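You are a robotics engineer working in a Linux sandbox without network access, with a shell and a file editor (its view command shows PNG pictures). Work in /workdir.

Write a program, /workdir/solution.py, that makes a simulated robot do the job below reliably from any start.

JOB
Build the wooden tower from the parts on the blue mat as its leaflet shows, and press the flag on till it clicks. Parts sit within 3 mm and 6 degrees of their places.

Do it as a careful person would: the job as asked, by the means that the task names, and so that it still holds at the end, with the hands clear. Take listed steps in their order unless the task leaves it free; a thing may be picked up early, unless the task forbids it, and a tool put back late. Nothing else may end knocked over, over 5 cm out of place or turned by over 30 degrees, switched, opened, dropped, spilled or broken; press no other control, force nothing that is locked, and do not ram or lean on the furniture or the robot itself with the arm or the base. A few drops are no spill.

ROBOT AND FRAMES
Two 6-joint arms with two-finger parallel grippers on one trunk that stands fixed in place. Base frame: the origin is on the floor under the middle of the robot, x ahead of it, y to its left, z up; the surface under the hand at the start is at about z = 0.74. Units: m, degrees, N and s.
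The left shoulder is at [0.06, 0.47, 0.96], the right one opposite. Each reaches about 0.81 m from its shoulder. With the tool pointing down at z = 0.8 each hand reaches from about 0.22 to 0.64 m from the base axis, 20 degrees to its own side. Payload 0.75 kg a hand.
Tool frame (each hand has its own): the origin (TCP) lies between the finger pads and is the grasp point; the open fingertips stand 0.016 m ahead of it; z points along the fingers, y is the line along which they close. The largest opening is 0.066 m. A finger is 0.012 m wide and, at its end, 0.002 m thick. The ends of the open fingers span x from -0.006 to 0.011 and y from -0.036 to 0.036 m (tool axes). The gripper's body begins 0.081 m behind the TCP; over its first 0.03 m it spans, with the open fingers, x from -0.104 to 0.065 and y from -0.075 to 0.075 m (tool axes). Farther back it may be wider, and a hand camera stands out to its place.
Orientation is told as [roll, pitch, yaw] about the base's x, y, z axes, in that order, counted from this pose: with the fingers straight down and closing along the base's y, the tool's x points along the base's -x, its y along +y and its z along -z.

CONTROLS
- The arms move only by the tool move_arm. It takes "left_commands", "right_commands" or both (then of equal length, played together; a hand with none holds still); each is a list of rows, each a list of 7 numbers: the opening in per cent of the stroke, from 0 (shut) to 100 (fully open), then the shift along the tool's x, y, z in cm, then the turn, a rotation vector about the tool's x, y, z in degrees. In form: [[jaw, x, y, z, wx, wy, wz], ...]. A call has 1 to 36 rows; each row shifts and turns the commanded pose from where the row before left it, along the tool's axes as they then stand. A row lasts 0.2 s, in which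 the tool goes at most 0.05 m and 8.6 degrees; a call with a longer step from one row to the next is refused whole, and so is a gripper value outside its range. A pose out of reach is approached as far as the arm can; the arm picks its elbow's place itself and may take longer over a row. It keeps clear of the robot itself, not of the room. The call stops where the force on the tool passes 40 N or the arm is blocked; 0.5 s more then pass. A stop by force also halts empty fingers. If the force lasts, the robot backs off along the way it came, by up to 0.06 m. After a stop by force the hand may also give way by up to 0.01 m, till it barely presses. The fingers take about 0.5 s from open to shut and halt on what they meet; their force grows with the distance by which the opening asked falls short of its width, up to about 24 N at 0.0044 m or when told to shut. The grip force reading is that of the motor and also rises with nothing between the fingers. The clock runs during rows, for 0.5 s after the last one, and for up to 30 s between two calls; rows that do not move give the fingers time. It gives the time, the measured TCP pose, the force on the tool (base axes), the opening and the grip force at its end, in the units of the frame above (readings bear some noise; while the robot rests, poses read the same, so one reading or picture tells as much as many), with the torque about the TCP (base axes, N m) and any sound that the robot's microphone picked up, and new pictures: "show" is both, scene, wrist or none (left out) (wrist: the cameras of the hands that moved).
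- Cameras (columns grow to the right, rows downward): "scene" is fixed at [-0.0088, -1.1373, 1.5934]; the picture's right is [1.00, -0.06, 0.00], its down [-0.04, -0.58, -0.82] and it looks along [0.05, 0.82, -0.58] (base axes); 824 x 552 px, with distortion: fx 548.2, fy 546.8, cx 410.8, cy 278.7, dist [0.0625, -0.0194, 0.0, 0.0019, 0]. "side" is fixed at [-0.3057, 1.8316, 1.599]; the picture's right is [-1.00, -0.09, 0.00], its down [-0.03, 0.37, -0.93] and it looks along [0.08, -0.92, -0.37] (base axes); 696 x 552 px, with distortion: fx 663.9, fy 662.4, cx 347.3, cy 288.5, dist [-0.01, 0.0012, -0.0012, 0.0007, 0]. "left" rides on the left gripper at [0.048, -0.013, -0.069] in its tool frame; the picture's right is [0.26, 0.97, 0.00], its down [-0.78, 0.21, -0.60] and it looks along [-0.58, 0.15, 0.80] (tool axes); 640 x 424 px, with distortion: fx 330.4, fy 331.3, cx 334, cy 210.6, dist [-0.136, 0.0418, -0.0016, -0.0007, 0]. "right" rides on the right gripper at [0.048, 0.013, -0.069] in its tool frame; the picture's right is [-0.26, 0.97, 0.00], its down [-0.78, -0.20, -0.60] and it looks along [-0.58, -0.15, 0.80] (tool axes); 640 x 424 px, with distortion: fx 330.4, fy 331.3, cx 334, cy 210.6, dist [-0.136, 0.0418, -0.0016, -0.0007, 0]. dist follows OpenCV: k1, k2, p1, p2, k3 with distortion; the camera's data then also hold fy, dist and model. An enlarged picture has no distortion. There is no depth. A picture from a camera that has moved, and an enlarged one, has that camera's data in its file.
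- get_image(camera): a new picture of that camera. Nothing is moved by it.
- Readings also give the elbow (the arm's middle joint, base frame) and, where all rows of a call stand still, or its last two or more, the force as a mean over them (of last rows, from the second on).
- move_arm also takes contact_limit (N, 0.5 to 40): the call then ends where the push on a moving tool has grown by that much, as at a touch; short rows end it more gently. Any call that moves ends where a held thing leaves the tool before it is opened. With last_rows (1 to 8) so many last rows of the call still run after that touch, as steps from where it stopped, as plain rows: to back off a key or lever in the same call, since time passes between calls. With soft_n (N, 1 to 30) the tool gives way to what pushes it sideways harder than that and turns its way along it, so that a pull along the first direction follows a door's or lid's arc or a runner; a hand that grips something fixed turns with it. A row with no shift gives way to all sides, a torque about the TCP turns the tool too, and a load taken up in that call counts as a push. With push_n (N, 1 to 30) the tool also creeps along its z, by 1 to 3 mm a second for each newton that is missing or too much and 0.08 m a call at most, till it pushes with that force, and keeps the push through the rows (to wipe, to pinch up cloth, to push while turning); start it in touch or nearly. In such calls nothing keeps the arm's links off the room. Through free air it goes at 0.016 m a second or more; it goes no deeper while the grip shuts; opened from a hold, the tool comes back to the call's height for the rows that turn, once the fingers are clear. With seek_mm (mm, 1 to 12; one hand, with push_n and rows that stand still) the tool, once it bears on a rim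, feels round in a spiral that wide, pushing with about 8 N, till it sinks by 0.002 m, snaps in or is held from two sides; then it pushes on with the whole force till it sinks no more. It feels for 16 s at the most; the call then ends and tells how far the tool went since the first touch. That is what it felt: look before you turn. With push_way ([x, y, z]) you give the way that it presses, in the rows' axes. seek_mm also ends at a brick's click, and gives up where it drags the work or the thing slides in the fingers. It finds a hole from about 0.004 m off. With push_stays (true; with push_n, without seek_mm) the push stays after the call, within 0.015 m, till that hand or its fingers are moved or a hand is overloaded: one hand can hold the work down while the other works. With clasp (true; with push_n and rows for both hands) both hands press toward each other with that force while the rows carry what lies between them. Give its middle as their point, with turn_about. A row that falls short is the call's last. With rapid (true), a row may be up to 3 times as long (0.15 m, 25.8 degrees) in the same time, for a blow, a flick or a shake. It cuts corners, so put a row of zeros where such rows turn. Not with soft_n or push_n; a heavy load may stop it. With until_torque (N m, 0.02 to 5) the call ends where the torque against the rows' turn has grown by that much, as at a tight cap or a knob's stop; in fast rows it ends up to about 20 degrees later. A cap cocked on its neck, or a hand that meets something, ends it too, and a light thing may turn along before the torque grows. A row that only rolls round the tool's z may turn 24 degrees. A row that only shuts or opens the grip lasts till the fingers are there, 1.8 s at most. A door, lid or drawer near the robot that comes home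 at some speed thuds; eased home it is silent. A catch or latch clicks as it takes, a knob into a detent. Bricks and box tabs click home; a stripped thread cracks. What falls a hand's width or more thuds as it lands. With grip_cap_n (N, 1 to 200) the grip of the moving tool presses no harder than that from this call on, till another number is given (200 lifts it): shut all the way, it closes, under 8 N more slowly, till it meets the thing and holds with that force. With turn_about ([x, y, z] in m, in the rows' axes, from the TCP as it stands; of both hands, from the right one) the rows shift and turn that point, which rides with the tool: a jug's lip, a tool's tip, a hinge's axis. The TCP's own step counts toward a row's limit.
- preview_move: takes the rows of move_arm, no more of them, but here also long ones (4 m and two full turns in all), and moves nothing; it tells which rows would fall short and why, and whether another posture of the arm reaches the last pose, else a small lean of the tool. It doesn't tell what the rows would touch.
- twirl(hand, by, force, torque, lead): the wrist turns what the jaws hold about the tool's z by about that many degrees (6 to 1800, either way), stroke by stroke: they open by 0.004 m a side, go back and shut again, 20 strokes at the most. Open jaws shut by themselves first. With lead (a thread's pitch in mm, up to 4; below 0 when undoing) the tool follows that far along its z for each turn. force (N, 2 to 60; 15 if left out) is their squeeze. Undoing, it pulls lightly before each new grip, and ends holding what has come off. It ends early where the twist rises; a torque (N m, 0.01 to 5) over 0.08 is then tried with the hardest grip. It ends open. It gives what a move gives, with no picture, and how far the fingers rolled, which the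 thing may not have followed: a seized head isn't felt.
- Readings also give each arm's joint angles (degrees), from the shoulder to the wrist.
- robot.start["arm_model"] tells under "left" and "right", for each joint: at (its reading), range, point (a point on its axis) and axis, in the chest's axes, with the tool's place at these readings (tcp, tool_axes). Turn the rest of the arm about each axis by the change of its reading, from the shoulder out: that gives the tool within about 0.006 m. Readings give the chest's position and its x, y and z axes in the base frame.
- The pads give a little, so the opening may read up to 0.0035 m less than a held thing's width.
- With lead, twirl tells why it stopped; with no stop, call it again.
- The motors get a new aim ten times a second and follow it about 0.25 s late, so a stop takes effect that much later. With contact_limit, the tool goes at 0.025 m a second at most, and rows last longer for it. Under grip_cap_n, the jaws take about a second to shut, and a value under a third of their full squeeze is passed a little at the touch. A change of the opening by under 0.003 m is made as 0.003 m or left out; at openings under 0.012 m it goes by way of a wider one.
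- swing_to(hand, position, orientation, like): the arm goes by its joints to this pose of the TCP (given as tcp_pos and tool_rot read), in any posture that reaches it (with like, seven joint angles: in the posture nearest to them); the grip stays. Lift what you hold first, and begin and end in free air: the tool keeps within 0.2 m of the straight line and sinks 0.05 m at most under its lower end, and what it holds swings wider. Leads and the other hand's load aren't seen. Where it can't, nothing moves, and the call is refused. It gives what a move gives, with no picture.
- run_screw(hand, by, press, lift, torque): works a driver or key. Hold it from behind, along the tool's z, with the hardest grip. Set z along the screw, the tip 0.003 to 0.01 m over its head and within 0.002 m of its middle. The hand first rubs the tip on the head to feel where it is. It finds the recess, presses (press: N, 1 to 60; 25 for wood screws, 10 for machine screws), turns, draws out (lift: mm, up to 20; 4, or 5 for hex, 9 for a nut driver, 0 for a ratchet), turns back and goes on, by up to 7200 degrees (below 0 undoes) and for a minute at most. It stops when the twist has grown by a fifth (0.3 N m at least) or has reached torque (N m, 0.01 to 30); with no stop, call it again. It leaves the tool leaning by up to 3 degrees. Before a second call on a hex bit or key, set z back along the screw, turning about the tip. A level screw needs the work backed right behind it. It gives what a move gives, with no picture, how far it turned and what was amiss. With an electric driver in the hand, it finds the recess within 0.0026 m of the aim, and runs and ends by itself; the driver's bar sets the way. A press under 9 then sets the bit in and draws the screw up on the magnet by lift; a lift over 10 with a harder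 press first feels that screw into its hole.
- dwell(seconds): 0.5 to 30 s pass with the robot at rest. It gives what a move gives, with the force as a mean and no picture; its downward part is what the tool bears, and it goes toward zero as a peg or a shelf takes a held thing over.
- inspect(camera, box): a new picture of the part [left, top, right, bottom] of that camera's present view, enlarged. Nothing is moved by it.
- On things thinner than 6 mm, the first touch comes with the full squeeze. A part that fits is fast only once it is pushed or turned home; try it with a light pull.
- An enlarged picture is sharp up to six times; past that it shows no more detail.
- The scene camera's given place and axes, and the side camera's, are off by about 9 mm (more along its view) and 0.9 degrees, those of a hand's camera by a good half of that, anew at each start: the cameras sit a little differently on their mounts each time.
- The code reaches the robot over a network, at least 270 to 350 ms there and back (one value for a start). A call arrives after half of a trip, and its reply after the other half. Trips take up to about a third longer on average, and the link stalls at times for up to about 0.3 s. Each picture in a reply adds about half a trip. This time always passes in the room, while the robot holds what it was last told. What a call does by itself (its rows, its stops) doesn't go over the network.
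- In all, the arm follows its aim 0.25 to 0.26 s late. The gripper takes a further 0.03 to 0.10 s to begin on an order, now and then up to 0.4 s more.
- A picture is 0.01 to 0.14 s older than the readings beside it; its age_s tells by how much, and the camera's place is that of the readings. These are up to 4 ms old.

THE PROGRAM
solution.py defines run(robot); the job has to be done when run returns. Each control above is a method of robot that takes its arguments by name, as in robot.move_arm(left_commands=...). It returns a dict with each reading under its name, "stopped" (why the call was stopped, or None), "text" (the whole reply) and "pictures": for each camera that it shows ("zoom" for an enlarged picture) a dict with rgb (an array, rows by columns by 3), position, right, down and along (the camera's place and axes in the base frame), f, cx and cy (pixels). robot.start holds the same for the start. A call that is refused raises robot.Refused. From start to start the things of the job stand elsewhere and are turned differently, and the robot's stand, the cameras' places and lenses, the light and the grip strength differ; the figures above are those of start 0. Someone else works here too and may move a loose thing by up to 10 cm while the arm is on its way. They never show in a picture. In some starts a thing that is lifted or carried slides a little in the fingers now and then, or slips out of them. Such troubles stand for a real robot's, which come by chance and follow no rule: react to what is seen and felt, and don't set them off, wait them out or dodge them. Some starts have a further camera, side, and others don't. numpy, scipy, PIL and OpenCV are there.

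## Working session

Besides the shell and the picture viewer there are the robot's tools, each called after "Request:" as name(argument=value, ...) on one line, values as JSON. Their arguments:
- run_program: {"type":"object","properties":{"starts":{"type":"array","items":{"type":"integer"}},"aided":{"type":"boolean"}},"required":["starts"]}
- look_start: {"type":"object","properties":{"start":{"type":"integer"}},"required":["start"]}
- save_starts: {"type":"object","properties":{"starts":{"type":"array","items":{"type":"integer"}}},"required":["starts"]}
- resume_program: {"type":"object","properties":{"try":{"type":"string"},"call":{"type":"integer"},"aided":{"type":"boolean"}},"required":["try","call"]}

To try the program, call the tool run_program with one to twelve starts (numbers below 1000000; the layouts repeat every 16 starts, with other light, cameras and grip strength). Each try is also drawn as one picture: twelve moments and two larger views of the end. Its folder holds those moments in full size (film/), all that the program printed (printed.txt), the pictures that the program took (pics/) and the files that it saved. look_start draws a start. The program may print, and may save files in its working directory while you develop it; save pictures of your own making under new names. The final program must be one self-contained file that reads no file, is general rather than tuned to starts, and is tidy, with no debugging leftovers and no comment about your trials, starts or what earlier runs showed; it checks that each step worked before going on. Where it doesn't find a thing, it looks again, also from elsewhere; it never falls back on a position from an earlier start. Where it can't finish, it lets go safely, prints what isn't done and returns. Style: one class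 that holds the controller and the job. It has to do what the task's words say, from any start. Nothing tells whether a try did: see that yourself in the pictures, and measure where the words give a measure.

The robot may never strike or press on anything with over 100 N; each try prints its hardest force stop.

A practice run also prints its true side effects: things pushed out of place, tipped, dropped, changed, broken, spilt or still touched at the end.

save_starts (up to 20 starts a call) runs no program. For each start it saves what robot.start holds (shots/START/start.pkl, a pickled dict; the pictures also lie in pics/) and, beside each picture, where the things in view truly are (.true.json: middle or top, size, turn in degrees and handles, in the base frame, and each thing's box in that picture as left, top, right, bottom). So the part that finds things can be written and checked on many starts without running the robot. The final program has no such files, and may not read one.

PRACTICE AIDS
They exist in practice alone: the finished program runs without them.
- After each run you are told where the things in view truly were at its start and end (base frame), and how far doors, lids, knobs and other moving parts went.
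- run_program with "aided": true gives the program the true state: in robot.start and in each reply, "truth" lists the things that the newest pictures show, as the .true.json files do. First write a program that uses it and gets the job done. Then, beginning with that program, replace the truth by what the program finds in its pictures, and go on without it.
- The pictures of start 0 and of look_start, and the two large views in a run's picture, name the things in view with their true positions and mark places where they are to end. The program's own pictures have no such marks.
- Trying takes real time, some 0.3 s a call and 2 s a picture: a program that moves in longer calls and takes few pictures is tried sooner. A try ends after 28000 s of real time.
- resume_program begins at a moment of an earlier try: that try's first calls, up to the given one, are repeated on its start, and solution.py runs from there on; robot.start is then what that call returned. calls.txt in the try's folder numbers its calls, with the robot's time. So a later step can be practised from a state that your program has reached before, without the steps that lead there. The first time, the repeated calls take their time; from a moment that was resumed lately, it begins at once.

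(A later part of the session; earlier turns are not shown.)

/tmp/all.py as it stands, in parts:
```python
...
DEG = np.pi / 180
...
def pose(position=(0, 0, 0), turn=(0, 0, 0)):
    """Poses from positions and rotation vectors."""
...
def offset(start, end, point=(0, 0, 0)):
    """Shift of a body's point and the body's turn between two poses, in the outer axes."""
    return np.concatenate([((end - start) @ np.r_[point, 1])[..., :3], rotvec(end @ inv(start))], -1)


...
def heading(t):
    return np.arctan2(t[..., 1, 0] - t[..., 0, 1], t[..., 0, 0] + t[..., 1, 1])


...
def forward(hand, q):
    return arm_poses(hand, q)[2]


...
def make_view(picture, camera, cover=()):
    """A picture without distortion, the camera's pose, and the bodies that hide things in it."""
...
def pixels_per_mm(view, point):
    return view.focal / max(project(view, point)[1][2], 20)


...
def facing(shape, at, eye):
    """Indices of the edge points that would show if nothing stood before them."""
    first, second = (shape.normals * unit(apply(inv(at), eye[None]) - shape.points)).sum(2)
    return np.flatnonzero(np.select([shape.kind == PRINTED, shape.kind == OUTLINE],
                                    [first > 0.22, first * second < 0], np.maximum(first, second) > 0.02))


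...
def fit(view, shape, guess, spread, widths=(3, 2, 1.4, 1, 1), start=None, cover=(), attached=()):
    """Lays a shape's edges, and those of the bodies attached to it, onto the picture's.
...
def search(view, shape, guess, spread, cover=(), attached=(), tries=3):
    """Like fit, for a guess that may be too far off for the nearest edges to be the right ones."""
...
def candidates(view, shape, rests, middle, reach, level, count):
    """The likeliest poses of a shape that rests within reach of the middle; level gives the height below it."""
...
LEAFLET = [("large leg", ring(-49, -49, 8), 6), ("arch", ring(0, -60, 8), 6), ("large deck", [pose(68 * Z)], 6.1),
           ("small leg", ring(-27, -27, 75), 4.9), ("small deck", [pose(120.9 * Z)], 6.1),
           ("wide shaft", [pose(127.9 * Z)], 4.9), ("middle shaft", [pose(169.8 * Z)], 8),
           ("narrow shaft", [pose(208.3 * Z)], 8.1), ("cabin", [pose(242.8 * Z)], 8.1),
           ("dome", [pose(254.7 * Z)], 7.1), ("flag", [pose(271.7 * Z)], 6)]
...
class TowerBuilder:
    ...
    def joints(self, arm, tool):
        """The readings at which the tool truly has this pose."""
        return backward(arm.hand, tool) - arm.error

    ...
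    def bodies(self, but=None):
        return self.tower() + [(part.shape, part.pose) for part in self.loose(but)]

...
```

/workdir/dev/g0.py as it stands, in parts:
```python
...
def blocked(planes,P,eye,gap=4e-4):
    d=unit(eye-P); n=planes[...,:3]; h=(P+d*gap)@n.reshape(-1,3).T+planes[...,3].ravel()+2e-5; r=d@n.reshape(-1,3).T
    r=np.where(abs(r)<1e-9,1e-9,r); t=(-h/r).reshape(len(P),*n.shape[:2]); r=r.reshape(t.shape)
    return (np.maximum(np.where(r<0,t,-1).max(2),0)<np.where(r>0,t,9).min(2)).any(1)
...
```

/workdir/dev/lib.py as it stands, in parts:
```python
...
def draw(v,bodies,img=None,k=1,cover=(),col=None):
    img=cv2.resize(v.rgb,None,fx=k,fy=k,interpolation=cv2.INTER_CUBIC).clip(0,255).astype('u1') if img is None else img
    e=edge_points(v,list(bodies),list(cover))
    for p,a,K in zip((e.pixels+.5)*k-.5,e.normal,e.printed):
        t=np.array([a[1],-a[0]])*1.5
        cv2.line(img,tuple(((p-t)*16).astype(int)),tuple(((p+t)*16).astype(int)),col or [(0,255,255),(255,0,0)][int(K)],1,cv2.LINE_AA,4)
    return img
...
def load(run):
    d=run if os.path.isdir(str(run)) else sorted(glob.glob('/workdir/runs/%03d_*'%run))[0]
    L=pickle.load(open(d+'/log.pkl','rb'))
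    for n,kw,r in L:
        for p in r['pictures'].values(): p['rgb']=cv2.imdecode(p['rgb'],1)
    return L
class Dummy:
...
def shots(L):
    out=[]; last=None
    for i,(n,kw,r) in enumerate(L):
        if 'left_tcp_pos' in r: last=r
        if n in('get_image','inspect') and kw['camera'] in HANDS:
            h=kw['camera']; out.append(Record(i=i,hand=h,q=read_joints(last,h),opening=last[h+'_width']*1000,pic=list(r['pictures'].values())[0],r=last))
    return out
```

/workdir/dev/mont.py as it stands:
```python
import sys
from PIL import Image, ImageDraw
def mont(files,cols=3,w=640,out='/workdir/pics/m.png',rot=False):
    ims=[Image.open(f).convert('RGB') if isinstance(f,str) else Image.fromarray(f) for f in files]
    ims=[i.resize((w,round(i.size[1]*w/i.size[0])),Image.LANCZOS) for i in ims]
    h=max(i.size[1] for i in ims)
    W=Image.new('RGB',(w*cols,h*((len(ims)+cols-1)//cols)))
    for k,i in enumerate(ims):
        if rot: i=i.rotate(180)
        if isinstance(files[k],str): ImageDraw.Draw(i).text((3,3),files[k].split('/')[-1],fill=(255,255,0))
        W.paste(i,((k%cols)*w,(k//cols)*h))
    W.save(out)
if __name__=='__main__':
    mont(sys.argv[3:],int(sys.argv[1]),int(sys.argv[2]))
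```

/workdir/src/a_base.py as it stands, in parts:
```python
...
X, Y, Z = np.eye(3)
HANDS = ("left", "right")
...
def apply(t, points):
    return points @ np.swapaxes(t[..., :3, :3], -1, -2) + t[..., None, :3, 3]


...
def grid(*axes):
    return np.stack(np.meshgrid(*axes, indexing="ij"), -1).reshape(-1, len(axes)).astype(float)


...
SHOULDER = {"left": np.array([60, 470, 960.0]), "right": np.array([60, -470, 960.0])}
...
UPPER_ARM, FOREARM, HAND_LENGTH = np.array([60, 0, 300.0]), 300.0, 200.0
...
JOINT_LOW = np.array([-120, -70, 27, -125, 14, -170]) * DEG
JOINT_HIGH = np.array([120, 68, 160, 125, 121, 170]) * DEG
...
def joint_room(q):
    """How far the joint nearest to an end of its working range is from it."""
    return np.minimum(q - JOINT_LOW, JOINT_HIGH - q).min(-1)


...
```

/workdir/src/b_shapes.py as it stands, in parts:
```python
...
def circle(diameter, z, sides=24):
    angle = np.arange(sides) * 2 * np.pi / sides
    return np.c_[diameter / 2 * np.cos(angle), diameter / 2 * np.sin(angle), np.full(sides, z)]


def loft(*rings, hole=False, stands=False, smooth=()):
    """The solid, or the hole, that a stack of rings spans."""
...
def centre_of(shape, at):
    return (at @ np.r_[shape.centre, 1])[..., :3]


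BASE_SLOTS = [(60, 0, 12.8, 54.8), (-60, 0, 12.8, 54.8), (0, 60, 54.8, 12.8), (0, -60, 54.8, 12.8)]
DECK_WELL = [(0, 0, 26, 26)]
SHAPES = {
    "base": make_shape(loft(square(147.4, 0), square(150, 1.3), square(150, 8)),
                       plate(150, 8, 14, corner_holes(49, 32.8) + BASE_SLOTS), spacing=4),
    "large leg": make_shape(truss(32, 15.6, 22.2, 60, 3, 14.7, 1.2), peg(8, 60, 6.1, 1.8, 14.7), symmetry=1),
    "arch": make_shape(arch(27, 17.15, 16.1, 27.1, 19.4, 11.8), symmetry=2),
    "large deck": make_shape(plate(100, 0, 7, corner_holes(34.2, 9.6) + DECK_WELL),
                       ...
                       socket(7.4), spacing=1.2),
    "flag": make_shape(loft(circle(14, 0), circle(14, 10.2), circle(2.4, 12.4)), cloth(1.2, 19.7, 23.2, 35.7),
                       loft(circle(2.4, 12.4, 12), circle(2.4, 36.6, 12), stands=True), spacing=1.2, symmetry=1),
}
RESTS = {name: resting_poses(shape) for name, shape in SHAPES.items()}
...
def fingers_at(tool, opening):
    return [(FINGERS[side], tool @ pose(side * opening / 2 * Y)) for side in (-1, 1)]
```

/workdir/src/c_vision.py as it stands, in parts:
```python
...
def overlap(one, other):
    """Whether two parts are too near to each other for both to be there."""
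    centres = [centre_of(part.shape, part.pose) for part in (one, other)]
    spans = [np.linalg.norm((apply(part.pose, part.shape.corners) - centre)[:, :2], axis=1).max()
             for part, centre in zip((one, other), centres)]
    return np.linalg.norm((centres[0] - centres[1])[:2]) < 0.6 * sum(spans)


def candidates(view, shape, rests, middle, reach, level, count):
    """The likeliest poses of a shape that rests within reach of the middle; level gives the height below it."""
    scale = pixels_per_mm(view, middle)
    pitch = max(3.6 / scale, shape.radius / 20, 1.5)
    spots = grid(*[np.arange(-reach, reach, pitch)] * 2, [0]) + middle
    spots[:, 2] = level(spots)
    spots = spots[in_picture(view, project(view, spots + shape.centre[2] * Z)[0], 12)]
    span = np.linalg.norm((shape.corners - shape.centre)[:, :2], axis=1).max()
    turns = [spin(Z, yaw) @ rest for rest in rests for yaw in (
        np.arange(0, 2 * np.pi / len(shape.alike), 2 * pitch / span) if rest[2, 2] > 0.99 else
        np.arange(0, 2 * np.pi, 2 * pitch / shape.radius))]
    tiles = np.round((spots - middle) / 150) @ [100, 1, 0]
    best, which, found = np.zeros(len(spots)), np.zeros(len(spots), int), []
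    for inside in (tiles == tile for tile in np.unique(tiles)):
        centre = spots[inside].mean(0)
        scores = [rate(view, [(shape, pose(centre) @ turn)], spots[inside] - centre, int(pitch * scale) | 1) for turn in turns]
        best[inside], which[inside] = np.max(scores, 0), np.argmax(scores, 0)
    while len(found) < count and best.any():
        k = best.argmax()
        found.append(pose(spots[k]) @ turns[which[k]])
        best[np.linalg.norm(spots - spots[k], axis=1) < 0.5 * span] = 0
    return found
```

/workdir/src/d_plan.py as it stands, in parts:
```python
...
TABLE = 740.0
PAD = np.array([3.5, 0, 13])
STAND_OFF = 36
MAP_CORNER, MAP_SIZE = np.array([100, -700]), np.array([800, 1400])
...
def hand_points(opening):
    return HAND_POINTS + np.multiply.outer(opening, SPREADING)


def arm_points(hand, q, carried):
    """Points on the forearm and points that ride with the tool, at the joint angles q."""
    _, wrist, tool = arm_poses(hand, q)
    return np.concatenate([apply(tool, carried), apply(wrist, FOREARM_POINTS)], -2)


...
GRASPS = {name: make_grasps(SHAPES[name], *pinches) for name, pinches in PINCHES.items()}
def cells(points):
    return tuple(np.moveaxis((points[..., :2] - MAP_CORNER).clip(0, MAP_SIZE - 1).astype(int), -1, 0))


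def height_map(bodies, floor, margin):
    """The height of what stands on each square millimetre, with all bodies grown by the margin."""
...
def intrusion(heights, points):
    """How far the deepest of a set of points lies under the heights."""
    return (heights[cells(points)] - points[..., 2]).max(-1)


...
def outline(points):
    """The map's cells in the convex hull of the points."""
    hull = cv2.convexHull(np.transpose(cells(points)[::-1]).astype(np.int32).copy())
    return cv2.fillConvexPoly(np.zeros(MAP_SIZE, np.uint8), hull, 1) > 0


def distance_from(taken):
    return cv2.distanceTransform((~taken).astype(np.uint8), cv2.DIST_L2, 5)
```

View /workdir/pics/m.png

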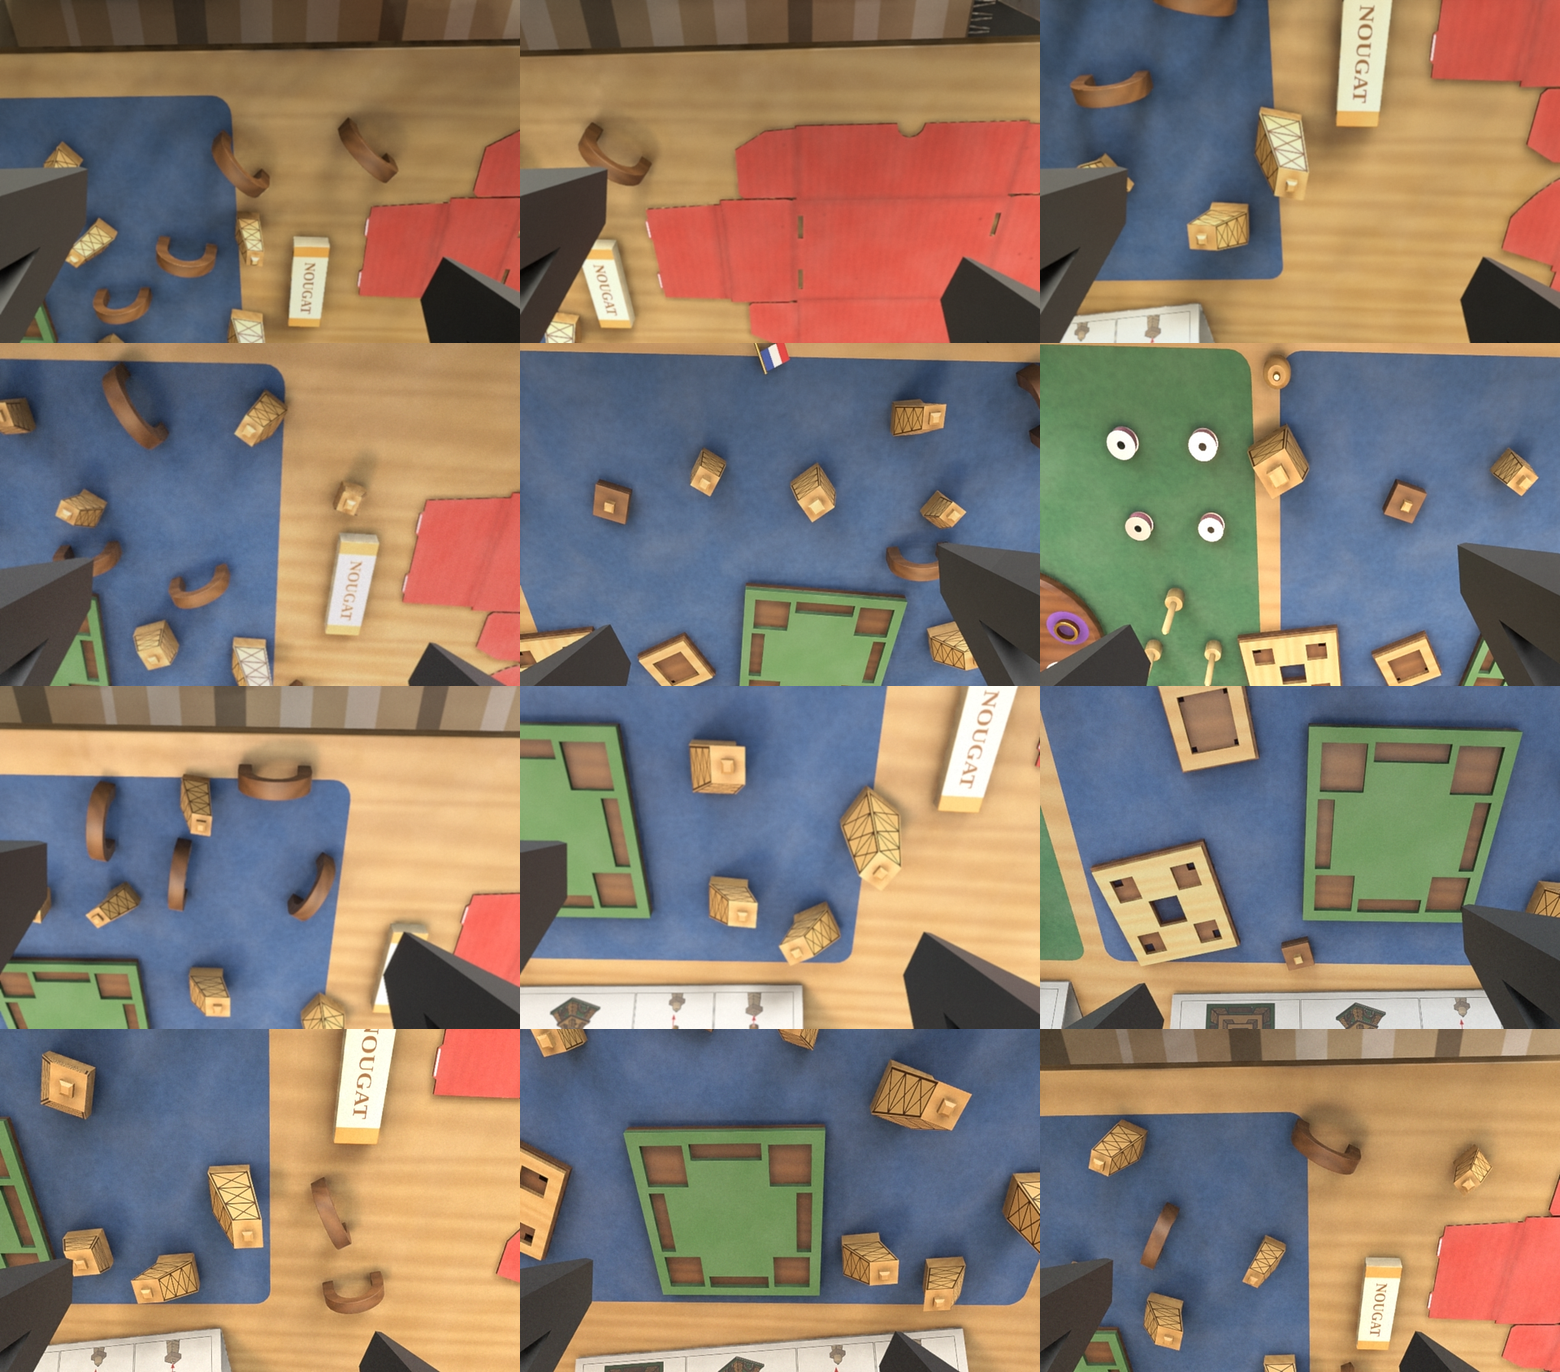

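```bash
cd /workdir; python3 - <<'E'
p='/workdir/src/b_shapes.py'; s=open(p).read()
s=s.replace("loft(circle(2.4, 12.4, 12), circle(2.4, 36.6, 12), stands=True), spacing=1.2","loft(circle(2.1, 12.4, 12), circle(2.1, 36.6, 12), smooth=(0, 1)), spacing=1.2").replace("circle(2.4, 12.4)), cloth","circle(2.1, 12.5), smooth=(2,)), cloth")
open(p,'w').write(s)
E
cat > dev/t19.py <<'E'
exec(open('/workdir/dev/lib.py').read())
def views(d):
    base,arms,parts,blue,DBG=pickle.load(open(d+'/world.pkl','rb')); L=load(d); out=[]
    for s in shots(L):
        n,kw,r=L[s.i]
        if n=='inspect' and kw['box']==[174,0,494,212]:
            a=arms[s.hand]; t=forward(s.hand,s.q+a.error); out.append(make_view(s.pic,t@a.mount,fingers_at(t,s.opening)+[(SHAPES['base'],base)]))
    return out,parts
ST=[(390,135),(390,355),(590,355),(590,135)]; ST=ST+[(x,-y) for x,y in ST]
if __name__=='__main__':
  for d,k,name in (('019_start3',0,'arch'),('019_start10',7,'cabin'),('019_start12',2,'arch')):
    V,parts=views('runs/'+d); v=V[k]; sh=SHAPES[name]
    for at in candidates(v,sh,RESTS[name][:1],np.r_[ST[k],740.],300,lambda s:740,12):
        f=fit(v,sh,at,[3,3,2,.01,.01,.1],(2.5,2,1.4,1)); print(d,f.pose[:2,3].round(),round(heading(f.pose)/DEG),round(f.score,2),round(f.seen/len(facing(sh,f.pose,v.eye)),2))
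  for d in ['018_start0','018_start2','019_start1','019_start3','019_start7','019_start12','019_start14','019_start5']:
    d='runs/'+d; base,arms,parts,blue,DBG=pickle.load(open(d+'/world.pkl','rb')); L=load(d)
    x=max((x for x in DBG if x[1]=='flag'),key=lambda x:x[3]); v=make_view(L[x[0]-1][2]['pictures']['zoom'],x[10]); print(round(x[3],2),round(fit(v,SHAPES['flag'],x[2],[3,3,2,.01,.01,.1]).score,2),end='; ')
E
python3 dev/t19.py
```

```text
019_start3 [500.  -3.] 94 0.76 0.95
019_start3 [444.  67.] 79 0.8 0.94
019_start3 [482. 171.] 179 0.73 0.92
019_start3 [349. 221.] 51 0.72 0.9
019_start3 [482. 189.] 175 0.55 0.88
019_start3 [460. 171.] 179 0.66 0.87
019_start3 [360. 120.] 44 0.72 0.91
019_start3 [472. 157.] -4 0.31 0.87
019_start3 [494. 170.] 179 0.69 0.9
019_start3 [461. 191.] 2 0.45 0.87
019_start3 [434. 122.] -178 0.39 0.87
019_start3 [517. 110.] 180 0.28 0.69
019_start10 [ 663. -137.] 14 0.7 0.95
019_start10 [ 572. -226.] 13 0.51 0.95
019_start10 [ 615. -252.] 13 0.44 0.95
019_start10 [ 641. -209.] 17 0.46 0.95
019_start10 [ 588. -293.] 14 0.36 0.95
019_start10 [ 732. -206.] 1 0.31 0.95
019_start10 [ 739. -175.] -8 0.45 0.81
019_start10 [ 728. -174.] -1 0.49 0.95
019_start10 [ 729. -188.] 1 0.33 0.95
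019_start10 [ 651. -275.] 4 0.32 0.95
019_start10 [ 670. -136.] 15 0.49 0.95
019_start10 [ 722. -194.] -4 0.29 0.95
019_start12 [647. 444.] 105 0.76 0.91
019_start12 [574. 360.] -179 0.57 0.8
019_start12 [536. 360.] 1 0.51 0.83
019_start12 [599. 361.] 1 0.51 0.8
019_start12 [553. 360.] 1 0.5 0.83
019_start12 [524. 359.] 1 0.49 0.83
019_start12 [562. 339.] 87 0.37 0.92
019_start12 [570. 320.] 19 0.4 0.9
019_start12 [480. 417.] 178 0.47 0.89
019_start12 [613. 361.] 1 0.52 0.8
019_start12 [730. 316.] 7 0.52 0.49
019_start12 [532. 371.] 1 0.44 0.75
0.63 0.68; 0.81 0.83; 0.62 0.72; 0.66 0.75; 0.66 0.72; 0.6 0.72; 0.72 0.75; 0.75 0.8; 
```

```bash
cd /workdir; python3 - <<'E'
exec(open('/workdir/dev/lib.py').read())
d='runs/019_start10'
base,arms,parts,blue,DBG=pickle.load(open(d+'/world.pkl','rb'))
for x in DBG:
    if np.linalg.norm(x[2][:2,3]-[663,-137])<40: print(x[0],x[1],x[2][:3,3],x[3:6],x[-1])
G=[(round(x[-1],2),round(x[3],2),x[1]) for d in glob.glob('runs/019_*') for x in pickle.load(open(d+'/world.pkl','rb'))[4] if x[3]>.68 and x[5]>.4]
print(sorted(G)[:25])
B=[x[-1] for d in glob.glob('runs/019_*') for x in pickle.load(open(d+'/world.pkl','rb'))[4] if x[3]<.62]
print(np.histogram(B,np.arange(.45,.86,.05))[0])
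import collections
W=collections.defaultdict(list)
for d in glob.glob('runs/019_*'):
    for x in pickle.load(open(d+'/world.pkl','rb'))[4]:
        if x[3]>.7 and x[5]>.4: W[x[1]].append(x[7])
print({k:np.sort(v)[:3] for k,v in W.items()})
E
```

```text
101 cabin [ 660.07 -140.88  741.63] (np.float64(0.43988026422497906), 184, 0.9484536082474226) 0.7033138595195589
[(np.float64(0.46), np.float64(0.81), 'narrow shaft'), (np.float64(0.49), np.float64(0.74), 'narrow shaft'), (np.float64(0.49), np.float64(0.78), 'small leg'), (np.float64(0.5), np.float64(0.77), 'small leg'), (np.float64(0.52), np.float64(0.78), 'small leg'), (np.float64(0.53), np.float64(0.76), 'small leg'), (np.float64(0.53), np.float64(0.81), 'narrow shaft'), (np.float64(0.55), np.float64(0.74), 'small leg'), (np.float64(0.55), np.float64(0.77), 'small leg'), (np.float64(0.55), np.float64(0.78), 'narrow shaft'), (np.float64(0.55), np.float64(0.81), 'narrow shaft'), (np.float64(0.56), np.float64(0.76), 'small leg'), (np.float64(0.56), np.float64(0.81), 'narrow shaft'), (np.float64(0.57), np.float64(0.78), 'small leg'), (np.float64(0.57), np.float64(0.79), 'small leg'), (np.float64(0.57), np.float64(0.8), 'large leg'), (np.float64(0.58), np.float64(0.76), 'small leg'), (np.float64(0.58), np.float64(0.78), 'small leg'), (np.float64(0.58), np.float64(0.8), 'middle shaft'), (np.float64(0.58), np.float64(0.8), 'small leg'), (np.float64(0.58), np.float64(0.81), 'large leg'), (np.float64(0.58), np.float64(0.82), 'middle shaft'), (np.float64(0.59), np.float64(0.76), 'small leg'), (np.float64(0.59), np.float64(0.77), 'small leg'), (np.float64(0.59), np.float64(0.78), 'small leg')]
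[357 239 123  44  25  24   8   0]
{'arch': array([0.79, 0.82, 0.87]), 'small leg': array([0.54, 0.69, 0.89]), 'narrow shaft': array([0.85, 0.89, 0.93]), 'large leg': array([0.4 , 0.49, 0.62]), 'cabin': array([0.9 , 0.91, 0.91]), 'flag': array([0.33, 0.34, 0.34]), 'small deck': array([0.63, 0.93, 0.95]), 'middle shaft': array([0.87, 0.92, 0.94]), 'dome': array([0.85, 0.9 , 0.94]), 'wide shaft': array([0.82, 0.91, 0.95]), 'large deck': array([0.29, 0.34, 0.54])}
```

```bash
cd /workdir; python3 - <<'E'
exec(open('/workdir/dev/lib.py').read())
d='runs/019_start10'
base,arms,parts,blue,DBG=pickle.load(open(d+'/world.pkl','rb')); L=load(d)
x=[x for x in DBG if x[0]==101][0]; v=make_view(L[100][2]['pictures']['zoom'],x[10]); sh=SHAPES['cabin']
t0=time.time(); f=search(v,sh,x[2],[2,2,2,.01,.01,.05]); print(f.score,offset(x[2],f.pose)*U,time.time()-t0,pixels_per_mm(v,x[2][:3,3]))
mont([draw(v,[(sh,x[2])],k=2),draw(v,[(sh,f.pose)],k=2)],2,800)
E
```

```text
0.7795767346636183 [ 4.13  1.83  4.17  0.23 -0.35 -0.13] 0.17675375938415527 4.0795951432432025
```

View /workdir/pics/m.png

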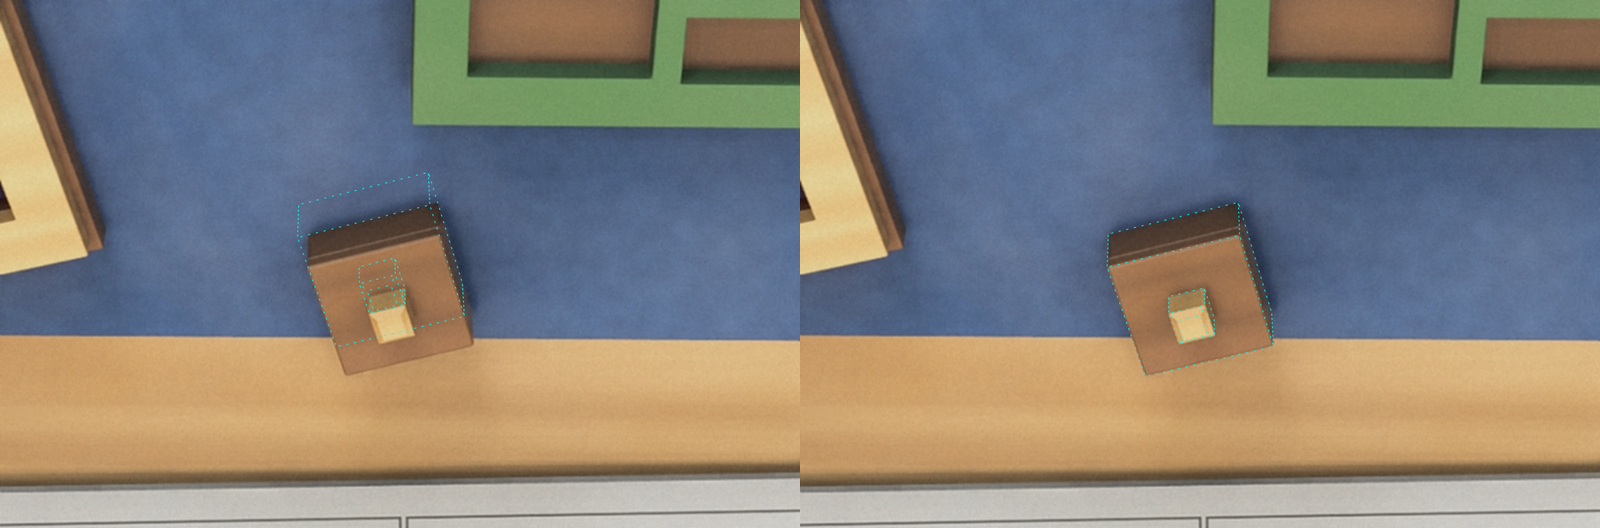

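```bash
cd /workdir; python3 - <<'E'
p='/workdir/src/a_base.py'; s=open(p).read()
s=s.replace('''    """How far the joint nearest to an end of its working range is from it."""
    return np.minimum(q - JOINT_LOW, JOINT_HIGH - q).min(-1)''','''    """How far the joints are from the ends of their working ranges, and the hand's camera from the forearm."""
    folded = JOINT_HIGH[4] - q[..., 4] + 25 * DEG * np.cos(q[..., 5])
    return np.minimum(np.minimum(q - JOINT_LOW, JOINT_HIGH - q).min(-1), folded)''')
open(p,'w').write(s)
p='/workdir/src/c_vision.py'; s=open(p).read()
s=s.replace('''    centres = [centre_of(part.shape, part.pose) for part in (one, other)]
    spans = [np.linalg.norm((apply(part.pose, part.shape.corners) - centre)[:, :2], axis=1).max()
             for part, centre in zip((one, other), centres)]
    return np.linalg.norm((centres[0] - centres[1])[:2]) < 0.6 * sum(spans)
''','''    gap = centre_of(one.shape, one.pose) - centre_of(other.shape, other.pose)
    return np.linalg.norm(gap[:2]) < 0.6 * (span_of(one.shape, one.pose) + span_of(other.shape, other.pose))
''')
s=s.replace("span = np.linalg.norm((shape.corners - shape.centre)[:, :2], axis=1).max()","span = span_of(shape, np.eye(4))")
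open(p,'w').write(s)
p='/workdir/src/b_shapes.py'; s=open(p).read()
s=s.replace('''BASE_SLOTS =''','''def span_of(shape, at):
    """The radius of a body as seen from above."""
    return np.linalg.norm((apply(at, shape.corners) - centre_of(shape, at))[:, :2], axis=1).max()


BASE_SLOTS =''',1)
open(p,'w').write(s)
E
cat > src/h_plan.py <<'E'
    # ------------------------------------------------------------ planning

    def map_mat(self):
        """Outlines the mat. Off it, and away from the parts, other things may stand: the farther, the taller."""
        _, labels, sizes, _ = cv2.connectedComponentsWithStats(self.blue.astype(np.uint8))
        mat = np.argwhere(labels == 1 + sizes[1:, cv2.CC_STAT_AREA].argmax()) + MAP_CORNER
        self.mat, x = outline(mat), MAP_CORNER[0] + np.arange(MAP_SIZE[0])[:, None]
        away = distance_from(self.mat | (height_map(self.bodies(), 0, 15) > 0) | (x < mat[:, 0].min()))
        self.clutter = (TABLE + np.minimum(1.3 * away, np.where(x > mat[:, 0].max(), 250, 130))).astype("f4")

    def room(self, but):
        """Height maps of what the hand must keep off, and of what it had better keep off."""
        loose, tower = [(part.shape, part.pose) for part in self.loose(but)], [] if but is self.base else self.tower()
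        return Record(hard=np.maximum(height_map(loose, TABLE + 1, 3.5), height_map(tower, TABLE, 1.5)),
                      soft=height_map(loose + tower, TABLE, 8))

    def effort(self, room, tools, openings):
        """How awkward these tool poses are for either arm; infinite where they are out of reach or blocked."""
        costs, tilt = np.full((2, len(tools)), np.inf), np.arccos(np.clip(-tools[:, 2, 2], -1, 1))
        for cost, arm in zip(costs, self.arms.values()):
            able = np.flatnonzero((tilt < 65 * DEG) & (np.linalg.norm(apply(tools, -HAND_LENGTH * Z[None])[:, 0] - SHOULDER[arm.hand], axis=1) < 605))
            if not len(able):
                continue
            q = self.joints(arm, np.array([tools[able], tools[able] @ pose(-STAND_OFF * Z), pose(40 * Z) @ tools[able]]))
            slack = joint_room(q).min(0)
            able, q, slack = able[slack > 2 * DEG], q[0, slack > 2 * DEG], slack[slack > 2 * DEG]
            if not len(able):
                continue
            points = arm_points(arm.hand, q + arm.error, hand_points(openings[able]))
            depth = np.max([intrusion(room.hard, points - back * tools[able, None, :3, 2]) for back in (0, 12, 24, 36)], 0)
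            cost[able] = np.where(depth > 0, np.inf, (tilt[able] / (30 * DEG)) ** 2 + 8 * DEG / slack
                                  + intrusion(room.soft, points).clip(0, 10) / 7 + intrusion(self.clutter, points).clip(0) / 12)
        return costs

    def stops(self, part, reserved=False):
        """Poses in which a part can rest on the mat, well clear of all else."""
        rests = RESTS[part.name][:1 if part.pose[2, 2] > 0.9 else 3]
        clear = distance_from((height_map(self.bodies(part), 0, 0) > 0) | reserved) - max(span_of(part.shape, t) for t in rests)
        spots = grid(np.arange(280, 640, 10), np.arange(-450, 451, 10), [TABLE])
        spots = spots[(distance_from(~self.mat)[cells(spots)] > 15) & (clear[cells(spots)] > 10)]
        merit = clear[cells(spots)].clip(0, 25) - abs(spots[:, 0] - 340) / 15 - abs(abs(spots[:, 1]) - 150) / 40
        chosen = []
        for spot in spots[np.argsort(-merit)]:
            if len(chosen) < 12 and all(np.linalg.norm(spot - other) > 45 for other in chosen):
                chosen.append(spot)
        return [pose(spot, yaw * Z) @ rest for spot in chosen for rest in rests for yaw in np.arange(0, 360, 20) * DEG]

    def plan(self, parts, goals):
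        """The next carry on the easiest way for one of the parts to one of the goals, by way of stops where need be."""
        def costs(room, poses):
            return np.array([self.effort(room, at @ grasps.tools, grasps.openings) for at in poses]).reshape(-1, 2, len(grasps.tools))

        grasps, plans = GRASPS[parts[0].name], []
        for with_stops in (False, True):
            for part in parts:
                room, stops = self.room(part), self.stops(part) if with_stops else []
                finish, pause = costs(room, goals), costs(room, stops)
                to_go = finish
                for _ in range(2):
                    onward = (pause + to_go.min(0)).min((1, 2), keepdims=True) + STOP_EFFORT
                    to_go = np.r_[finish, pause + onward]
                total = costs(room, [part.pose]) + to_go
                target, hand, grasp = np.unravel_index(total.argmin(), total.shape)
                plans.append(Record(part=part, arm=self.arms[HANDS[hand]], grasp=grasp, target=[*goals, *stops][target],
                                    last=target < len(goals), effort=total.min()))
            best = min(plans, key=lambda plan: plan.effort)
            if best.effort < STOP_EFFORT + 2:
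                break
        return best

E
sed -i 's/^STAND_OFF = 36/STAND_OFF = 36\nSTOP_EFFORT = 5/' src/d_plan.py
cat > dev/world.py <<'E'
exec(open('/workdir/dev/lib.py').read())
def world(s):
    d=sorted(glob.glob('/workdir/runs/01[89]_start%d'%s))[0]; base,arms,parts,blue,DBG=pickle.load(open(d+'/world.pkl','rb'))
    b=TowerBuilder(Dummy(load(d)[:1])); b.arms=arms; b.base.pose=base; b.blue=np.unpackbits(blue).reshape(800,1400)>0
    for p,(n,t,sc) in zip(b.parts,parts): p.pose,p.score=t,sc
    b.map_mat(); return b
E
cat > dev/t20.py <<'E'
exec(open('/workdir/dev/world.py').read())
b=world(2)
for p in b.parts: p.pose=None
b.clutter[:]=TABLE
for site in [(x,y,a) for x in (370,400,430,460) for y,a in((0,0),(60,0),(120,0),(0,45),(60,20))]:
    b.base.pose=pose([*site[:2],TABLE],site[2]*DEG*Z); b.built=[b.base]; out=[]
    for name,seats,_ in LEAFLET[:5]+LEAFLET[5:]:
        g=GRASPS[name]; cs=[]
        for seat in seats:
            if name in('large leg','arch','large deck','small leg','flag'):
                c=b.effort(b.room(None),b.base.pose@seat@g.tools,g.openings).min(1); cs.append(c)
            b.built.append(Record(shape=SHAPES[name],seat=seat))
        if cs: cs=np.array(cs); out.append('%s %4.1f %4.1f'%(name[0]+name.split()[-1][0],cs.min(1).max(),np.minimum(cs.max(1),9).mean()))
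    print(site,' | '.join(out))
E
python3 dev/t20.py
```

```text
(370, 0, 0) ll  0.7  0.8 | aa  1.8  2.2 | ld  0.3  0.3 | sl  2.0  1.1 | ff  1.2  1.2
(370, 60, 0) ll  0.7  1.1 | aa  1.3  3.9 | ld  0.2  0.6 | sl  2.0  1.6 | ff  0.8  2.0
(370, 120, 0) ll  0.7  4.1 | aa  1.1  5.9 | ld  0.2  1.3 | sl  1.9  4.7 | ff  0.6  3.6
(370, 0, 45) ll  0.7  0.8 | aa  1.3  5.3 | ld  0.3  0.3 | sl  2.0  1.0 | ff  1.2  1.3
(370, 60, 20) ll  0.7  1.1 | aa  1.5  5.2 | ld  0.2  0.6 | sl  1.9  1.5 | ff  0.8  1.9
(400, 0, 0) ll  0.8  1.0 | aa  2.5  5.4 | ld  0.4  0.4 | sl  2.0  1.3 | ff  1.5  1.6
(400, 60, 0) ll  0.8  1.3 | aa  1.6  5.3 | ld  0.3  0.8 | sl  2.0  2.0 | ff  1.0  2.4
(400, 120, 0) ll  0.7  5.4 | aa  1.2  7.7 | ld  0.2  1.7 | sl  1.9  5.8 | ff  0.7  3.6
(400, 0, 45) ll  0.8  0.9 | aa  1.5  5.3 | ld  0.4  0.4 | sl  2.0  1.1 | ff  1.5  1.7
(400, 60, 20) ll  0.7  1.4 | aa  1.7  5.4 | ld  0.3  0.8 | sl  2.0  2.0 | ff  0.9  2.4
(430, 0, 0) ll  0.8  1.2 | aa  3.2  5.7 | ld  0.5  0.5 | sl  2.1  1.5 | ff  1.7  1.7
(430, 60, 0) ll  0.8  1.7 | aa  1.9  5.5 | ld  0.3  1.0 | sl  2.1  2.3 | ff  1.1  2.5
(430, 120, 0) ll  0.7  5.7 | aa  1.3  9.0 | ld  0.2  3.9 | sl  2.0  6.1 | ff  0.7  3.8
(430, 0, 45) ll  1.0  1.1 | aa  1.6  5.4 | ld  0.5  0.5 | sl  2.1  1.2 | ff  1.7  1.8
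(430, 60, 20) ll  0.8  1.7 | aa  2.2  5.8 | ld  0.3  1.0 | sl  2.0  2.4 | ff  1.0  2.5
(460, 0, 0) ll  1.0  1.5 | aa  inf  7.1 | ld  0.6  0.6 | sl  2.1  1.8 | ff  2.0  2.0
(460, 60, 0) ll  1.0  2.7 | aa  2.6  5.8 | ld  0.4  1.3 | sl  2.2  4.2 | ff  1.4  3.1
(460, 120, 0) ll  0.8  6.1 | aa  1.6  9.0 | ld  0.3  9.0 | sl  2.0  6.5 | ff  1.0  4.9
(460, 0, 45) ll  1.8  1.6 | aa  2.1  5.7 | ld  0.8  0.8 | sl  2.2  2.2 | ff  2.0  2.2
(460, 60, 20) ll  0.9  2.6 | aa  2.6  7.4 | ld  0.4  1.3 | sl  2.1  2.8 | ff  1.4  3.1
```

```bash
cd /workdir; cat dev/x_drag.py dev/x_stiff.py; grep -n -i "click\|sound" -r runs/017_start0/calls.txt | head -3; python3 - <<'E'
exec(open('/workdir/dev/lib.py').read())
L=load(17); print([k for k in L[5][2]]); print(L[5][2]['text'])
E
```

```text
def flat(T,n): return pose([*T[:2,3],740],[0,0,(heading(T)+np.pi/n)%(2*np.pi/n)-np.pi/n])
def main(robot):
    b=setup0(robot); arm=b.arms['right']; b.park(b.arms['left']); bs=SHAPES['base']
    B=flat(look_at(b,arm,'base',pose([533,-97,740]),10,(260,)),4); g=graspat((0,-70.7,12),0,0,0)
    b.travel(arm,pose(90*Z)@B@g); b.stroke(arm,B@g@pose(-35*Z),20); b.robot.dwell(seconds=1); b.stroke(arm,pose(90*Z)@B@g,20)
    B=flat(look_at(b,arm,'base',B,80,(260,)),4)
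    g=graspat((0,-70.7,12),0,0,15); print(b.joints(arm,B@g)/DEG)
    H,ok=pick(b,arm,'base',B,g,20,0); zoom(b,arm,[(bs,B)]); B=b.tool(arm)@H
    goal=pose([505,-90,740]); ok=b.stroke(arm,goal@inv(H),6,learn=False); print('drag',ok,offset(goal,b.tool(arm)@H)*U,b.reading['right_wrist_force'],arm.opening)
    v=zoom(b,arm,[(bs,b.tool(arm)@H)]); f=search(v,bs,b.tool(arm)@H,[4,4,1.5,.007,.007,.05]); print(f.score,offset(b.tool(arm)@H,f.pose)*U)
    b.grip(arm,20); b.stroke(arm,pose(100*Z)@b.tool(arm),20); arm.jaw=FULL_OPENING
    B=flat(look_at(b,arm,'base',f.pose,10,(260,)),4); print(B[:3,3],heading(B)/DEG)
    A=flat(look_at(b,arm,'arch',pose([374,-262,740])),2)
    H,ok=pick(b,arm,'arch',A,graspat((0,0,36),0),28); sh=SHAPES['arch']; seat=pose([0,-60,8])
    def measure(tag):
        nonlocal H,B
        P=b.tool(arm)@H; v=zoom(b,arm,[(sh,P)],45); f=search(v,sh,P,[1.5,1.5,1.5,.03,.03,.03],cover=[(bs,B)]); H=inv(b.tool(arm))@f.pose
        g=search(v,bs,B,[2,2,1.5,.006,.006,.01],cover=[(sh,f.pose)]); d=offset(B,g.pose)*U; B=g.pose; e=offset(np.eye(4),inv(B@seat)@f.pose)*U
        print('   %s %.2f %.2f'%(tag,f.score,g.score),e,'base moved',d[[0,1,2,5]]); return e
    def rel(): return offset(np.eye(4),inv(B@seat)@b.tool(arm)@H)*U
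    def at(p,r=(0,0,0)): return B@seat@pose(p,np.array(r)*DEG)@inv(H)
    b.travel(arm,at([0,0,60]))
    for trial,(mode,dx,dy) in enumerate([(m,x,y) for x,y in((0,0),(1,-1),(-1,-1),(-1,1),(1,1)) for m in 'STW']):
        print('trial',trial,mode,dx,dy); b.stroke(arm,at([0,0,20]),10); b.stroke(arm,at([0,0,10]),6); measure('hover')
        if mode=='S':
            b.stroke(arm,at([dx,dy,7]),6); print('   before',rel())
            r=b.note(robot.move_arm(right_commands=[[0]*7]*2,push_n=6,seek_mm=3)); print('   ',r['stopped'],r['text'][:260]); arm.aim=arm.q
        if mode=='W':
            b.stroke(arm,at([dx,dy,7]),6); print('   before',rel()); k=np.arange(24); a=k*2*np.pi/8; r=1.2+.6*(k>7)
            P=np.array([at([dx+x,dy+y,4]) for x,y in zip(r*np.cos(a),r*np.sin(a))]+[at([dx,dy,3])]); b.follow(arm,b.joints(arm,P),learn=False)
        if mode=='T':
            def corner(x,y,z,share):
                c=np.array([27,5.9,0]); return B@seat@pose(c+[x+dx,y+dy,z])@pose(turn=share*np.array([-12,3.5,0])*DEG)@pose(-c)@inv(H)
            b.stroke(arm,corner(-1.5,-1.5,9,1),6); print('   before',rel())
            P=np.array([corner(*e) for e in[(-1.5,-1.5,7,1),(-1.5,-1.5,4.5,1),(-1.5,-1.5,4.2,1),(0,0,4,1),(1.5,1.5,3.8,1),(2,2,3.5,.75),(2,2,3.2,.5),(2,2,3,.25),(1.5,1.5,2.5,0),(0,0,2,0)]]); b.follow(arm,b.joints(arm,P),learn=False)
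        print('   after',rel(),b.reading['right_wrist_force']); measure('end')
        if mode=='S': b.anchor(arm)
        if not b.stroke(arm,pose(12*Z)@b.tool(arm),6): break
    b.stroke(arm,at([0,0,30])); b.travel(arm,pose(40*Z)@A@inv(H)); b.stroke(arm,A@inv(H)); b.grip(arm,28); b.stroke(arm,pose(100*Z)@b.tool(arm),20)
def main(robot):
    b=setup0(robot); arm=b.arms['right']; b.park(b.arms['left']); b.grip(arm,0); D=[]; rng=np.random.default_rng(0)
    for yaw,tilt,roll in((20,25,0),(60,10,25)):
        T=pose([440,-330,740])@spin(Z,yaw*DEG)@spin(X,roll*DEG)@spin(Y,-tilt*DEG)@POINTING_DOWN@pose([-3.5,0,-16]); print(b.joints(arm,T)/DEG)
        b.travel(arm,pose(120*Z)@T); b.stroke(arm,pose(10*Z)@T); b.stroke(arm,T,4); q=arm.q.copy(); J=jacobian('right',q); aim0=arm.aim.copy()
        C=1/np.array([400,400,400,60,100,30.])/1000
        for k in range(22):
            F=np.r_[rng.uniform(-4,4,2),-rng.uniform(8,20),rng.uniform(-250,250,3)]
            ok=b.send(arm,[aim0+C*(J.T@F)]*4); r=b.reading
            D.append((arm.aim-arm.q-sag('right',arm.q),jacobian('right',arm.q).T@np.r_[r['right_mean force'],np.array(r['right_ft_torque'])*1000]/1000,F,offset(forward('right',q),forward('right',arm.q)),r['right_mean force'],ok))
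            if not ok: print(r['stopped']); break
        b.stroke(arm,pose(120*Z)@T,20,learn=False)
    pickle.dump(D,open('stiff.pkl','wb'))
    for j in range(6):
        x=np.array([d[0][j] for d in D]); y=np.array([d[1][j] for d in D]); p=np.polyfit(y,x,1); print(j,round(-1/p[0]),round(np.corrcoef(x,y)[0,1],2),round(x.std()/DEG,2))
['stopped', 'text', 'time', 'left_tcp_pos', 'left_tool_rot', 'left_wrist_force', 'left_ft_torque', 'left_width', 'left_grip_force', 'left_joint angles', 'left_elbow', 'right_tcp_pos', 'right_tool_rot', 'right_wrist_force', 'right_ft_torque', 'right_width', 'right_grip_force', 'right_joint angles', 'right_elbow', "right joints allow a turn about the tool's z of", 'chest position', 'chest axes', 'truth', 'pictures']
time: 11.5
left_tcp_pos: [0.3567, 0.4751, 1.0748]
left_tool_rot: [2.0, 0.2, -0.1]
left_wrist_force: [6.8, -1.2, 1.8]
left_ft_torque: [-0.05, -0.07, 0.1]
left_width: 0.0661
left_grip_force: 0.1
left_joint angles: [0.4, -11.7, 0.0, 100.0, -2.0, 91.9, 0.1]
left_elbow: [0.0579, 0.47, 1.2661]
right_tcp_pos: [0.4391, -0.3328, 0.8766]
right_tool_rot: [3.8, -25.0, 13.4]
right_wrist_force: [8.0, 4.3, -3.4]
right_ft_torque: [0.03, 0.15, -0.12]
right_width: 0.0
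right_grip_force: 17.5
right_joint angles: [19.2, 5.9, 0.0, 124.6, 3.3, 24.3, 2.3]
right_elbow: [0.1451, -0.4398, 1.2521]
right joints allow a turn about the tool's z of: [170.0, -180.0]
chest position: [0.0001, -0.0001, 0.9601]
chest axes: [[1.0, 0.0, 0.0], [0.0, 1.0, 0.0], [0.0, 0.0, 1.0]]
```

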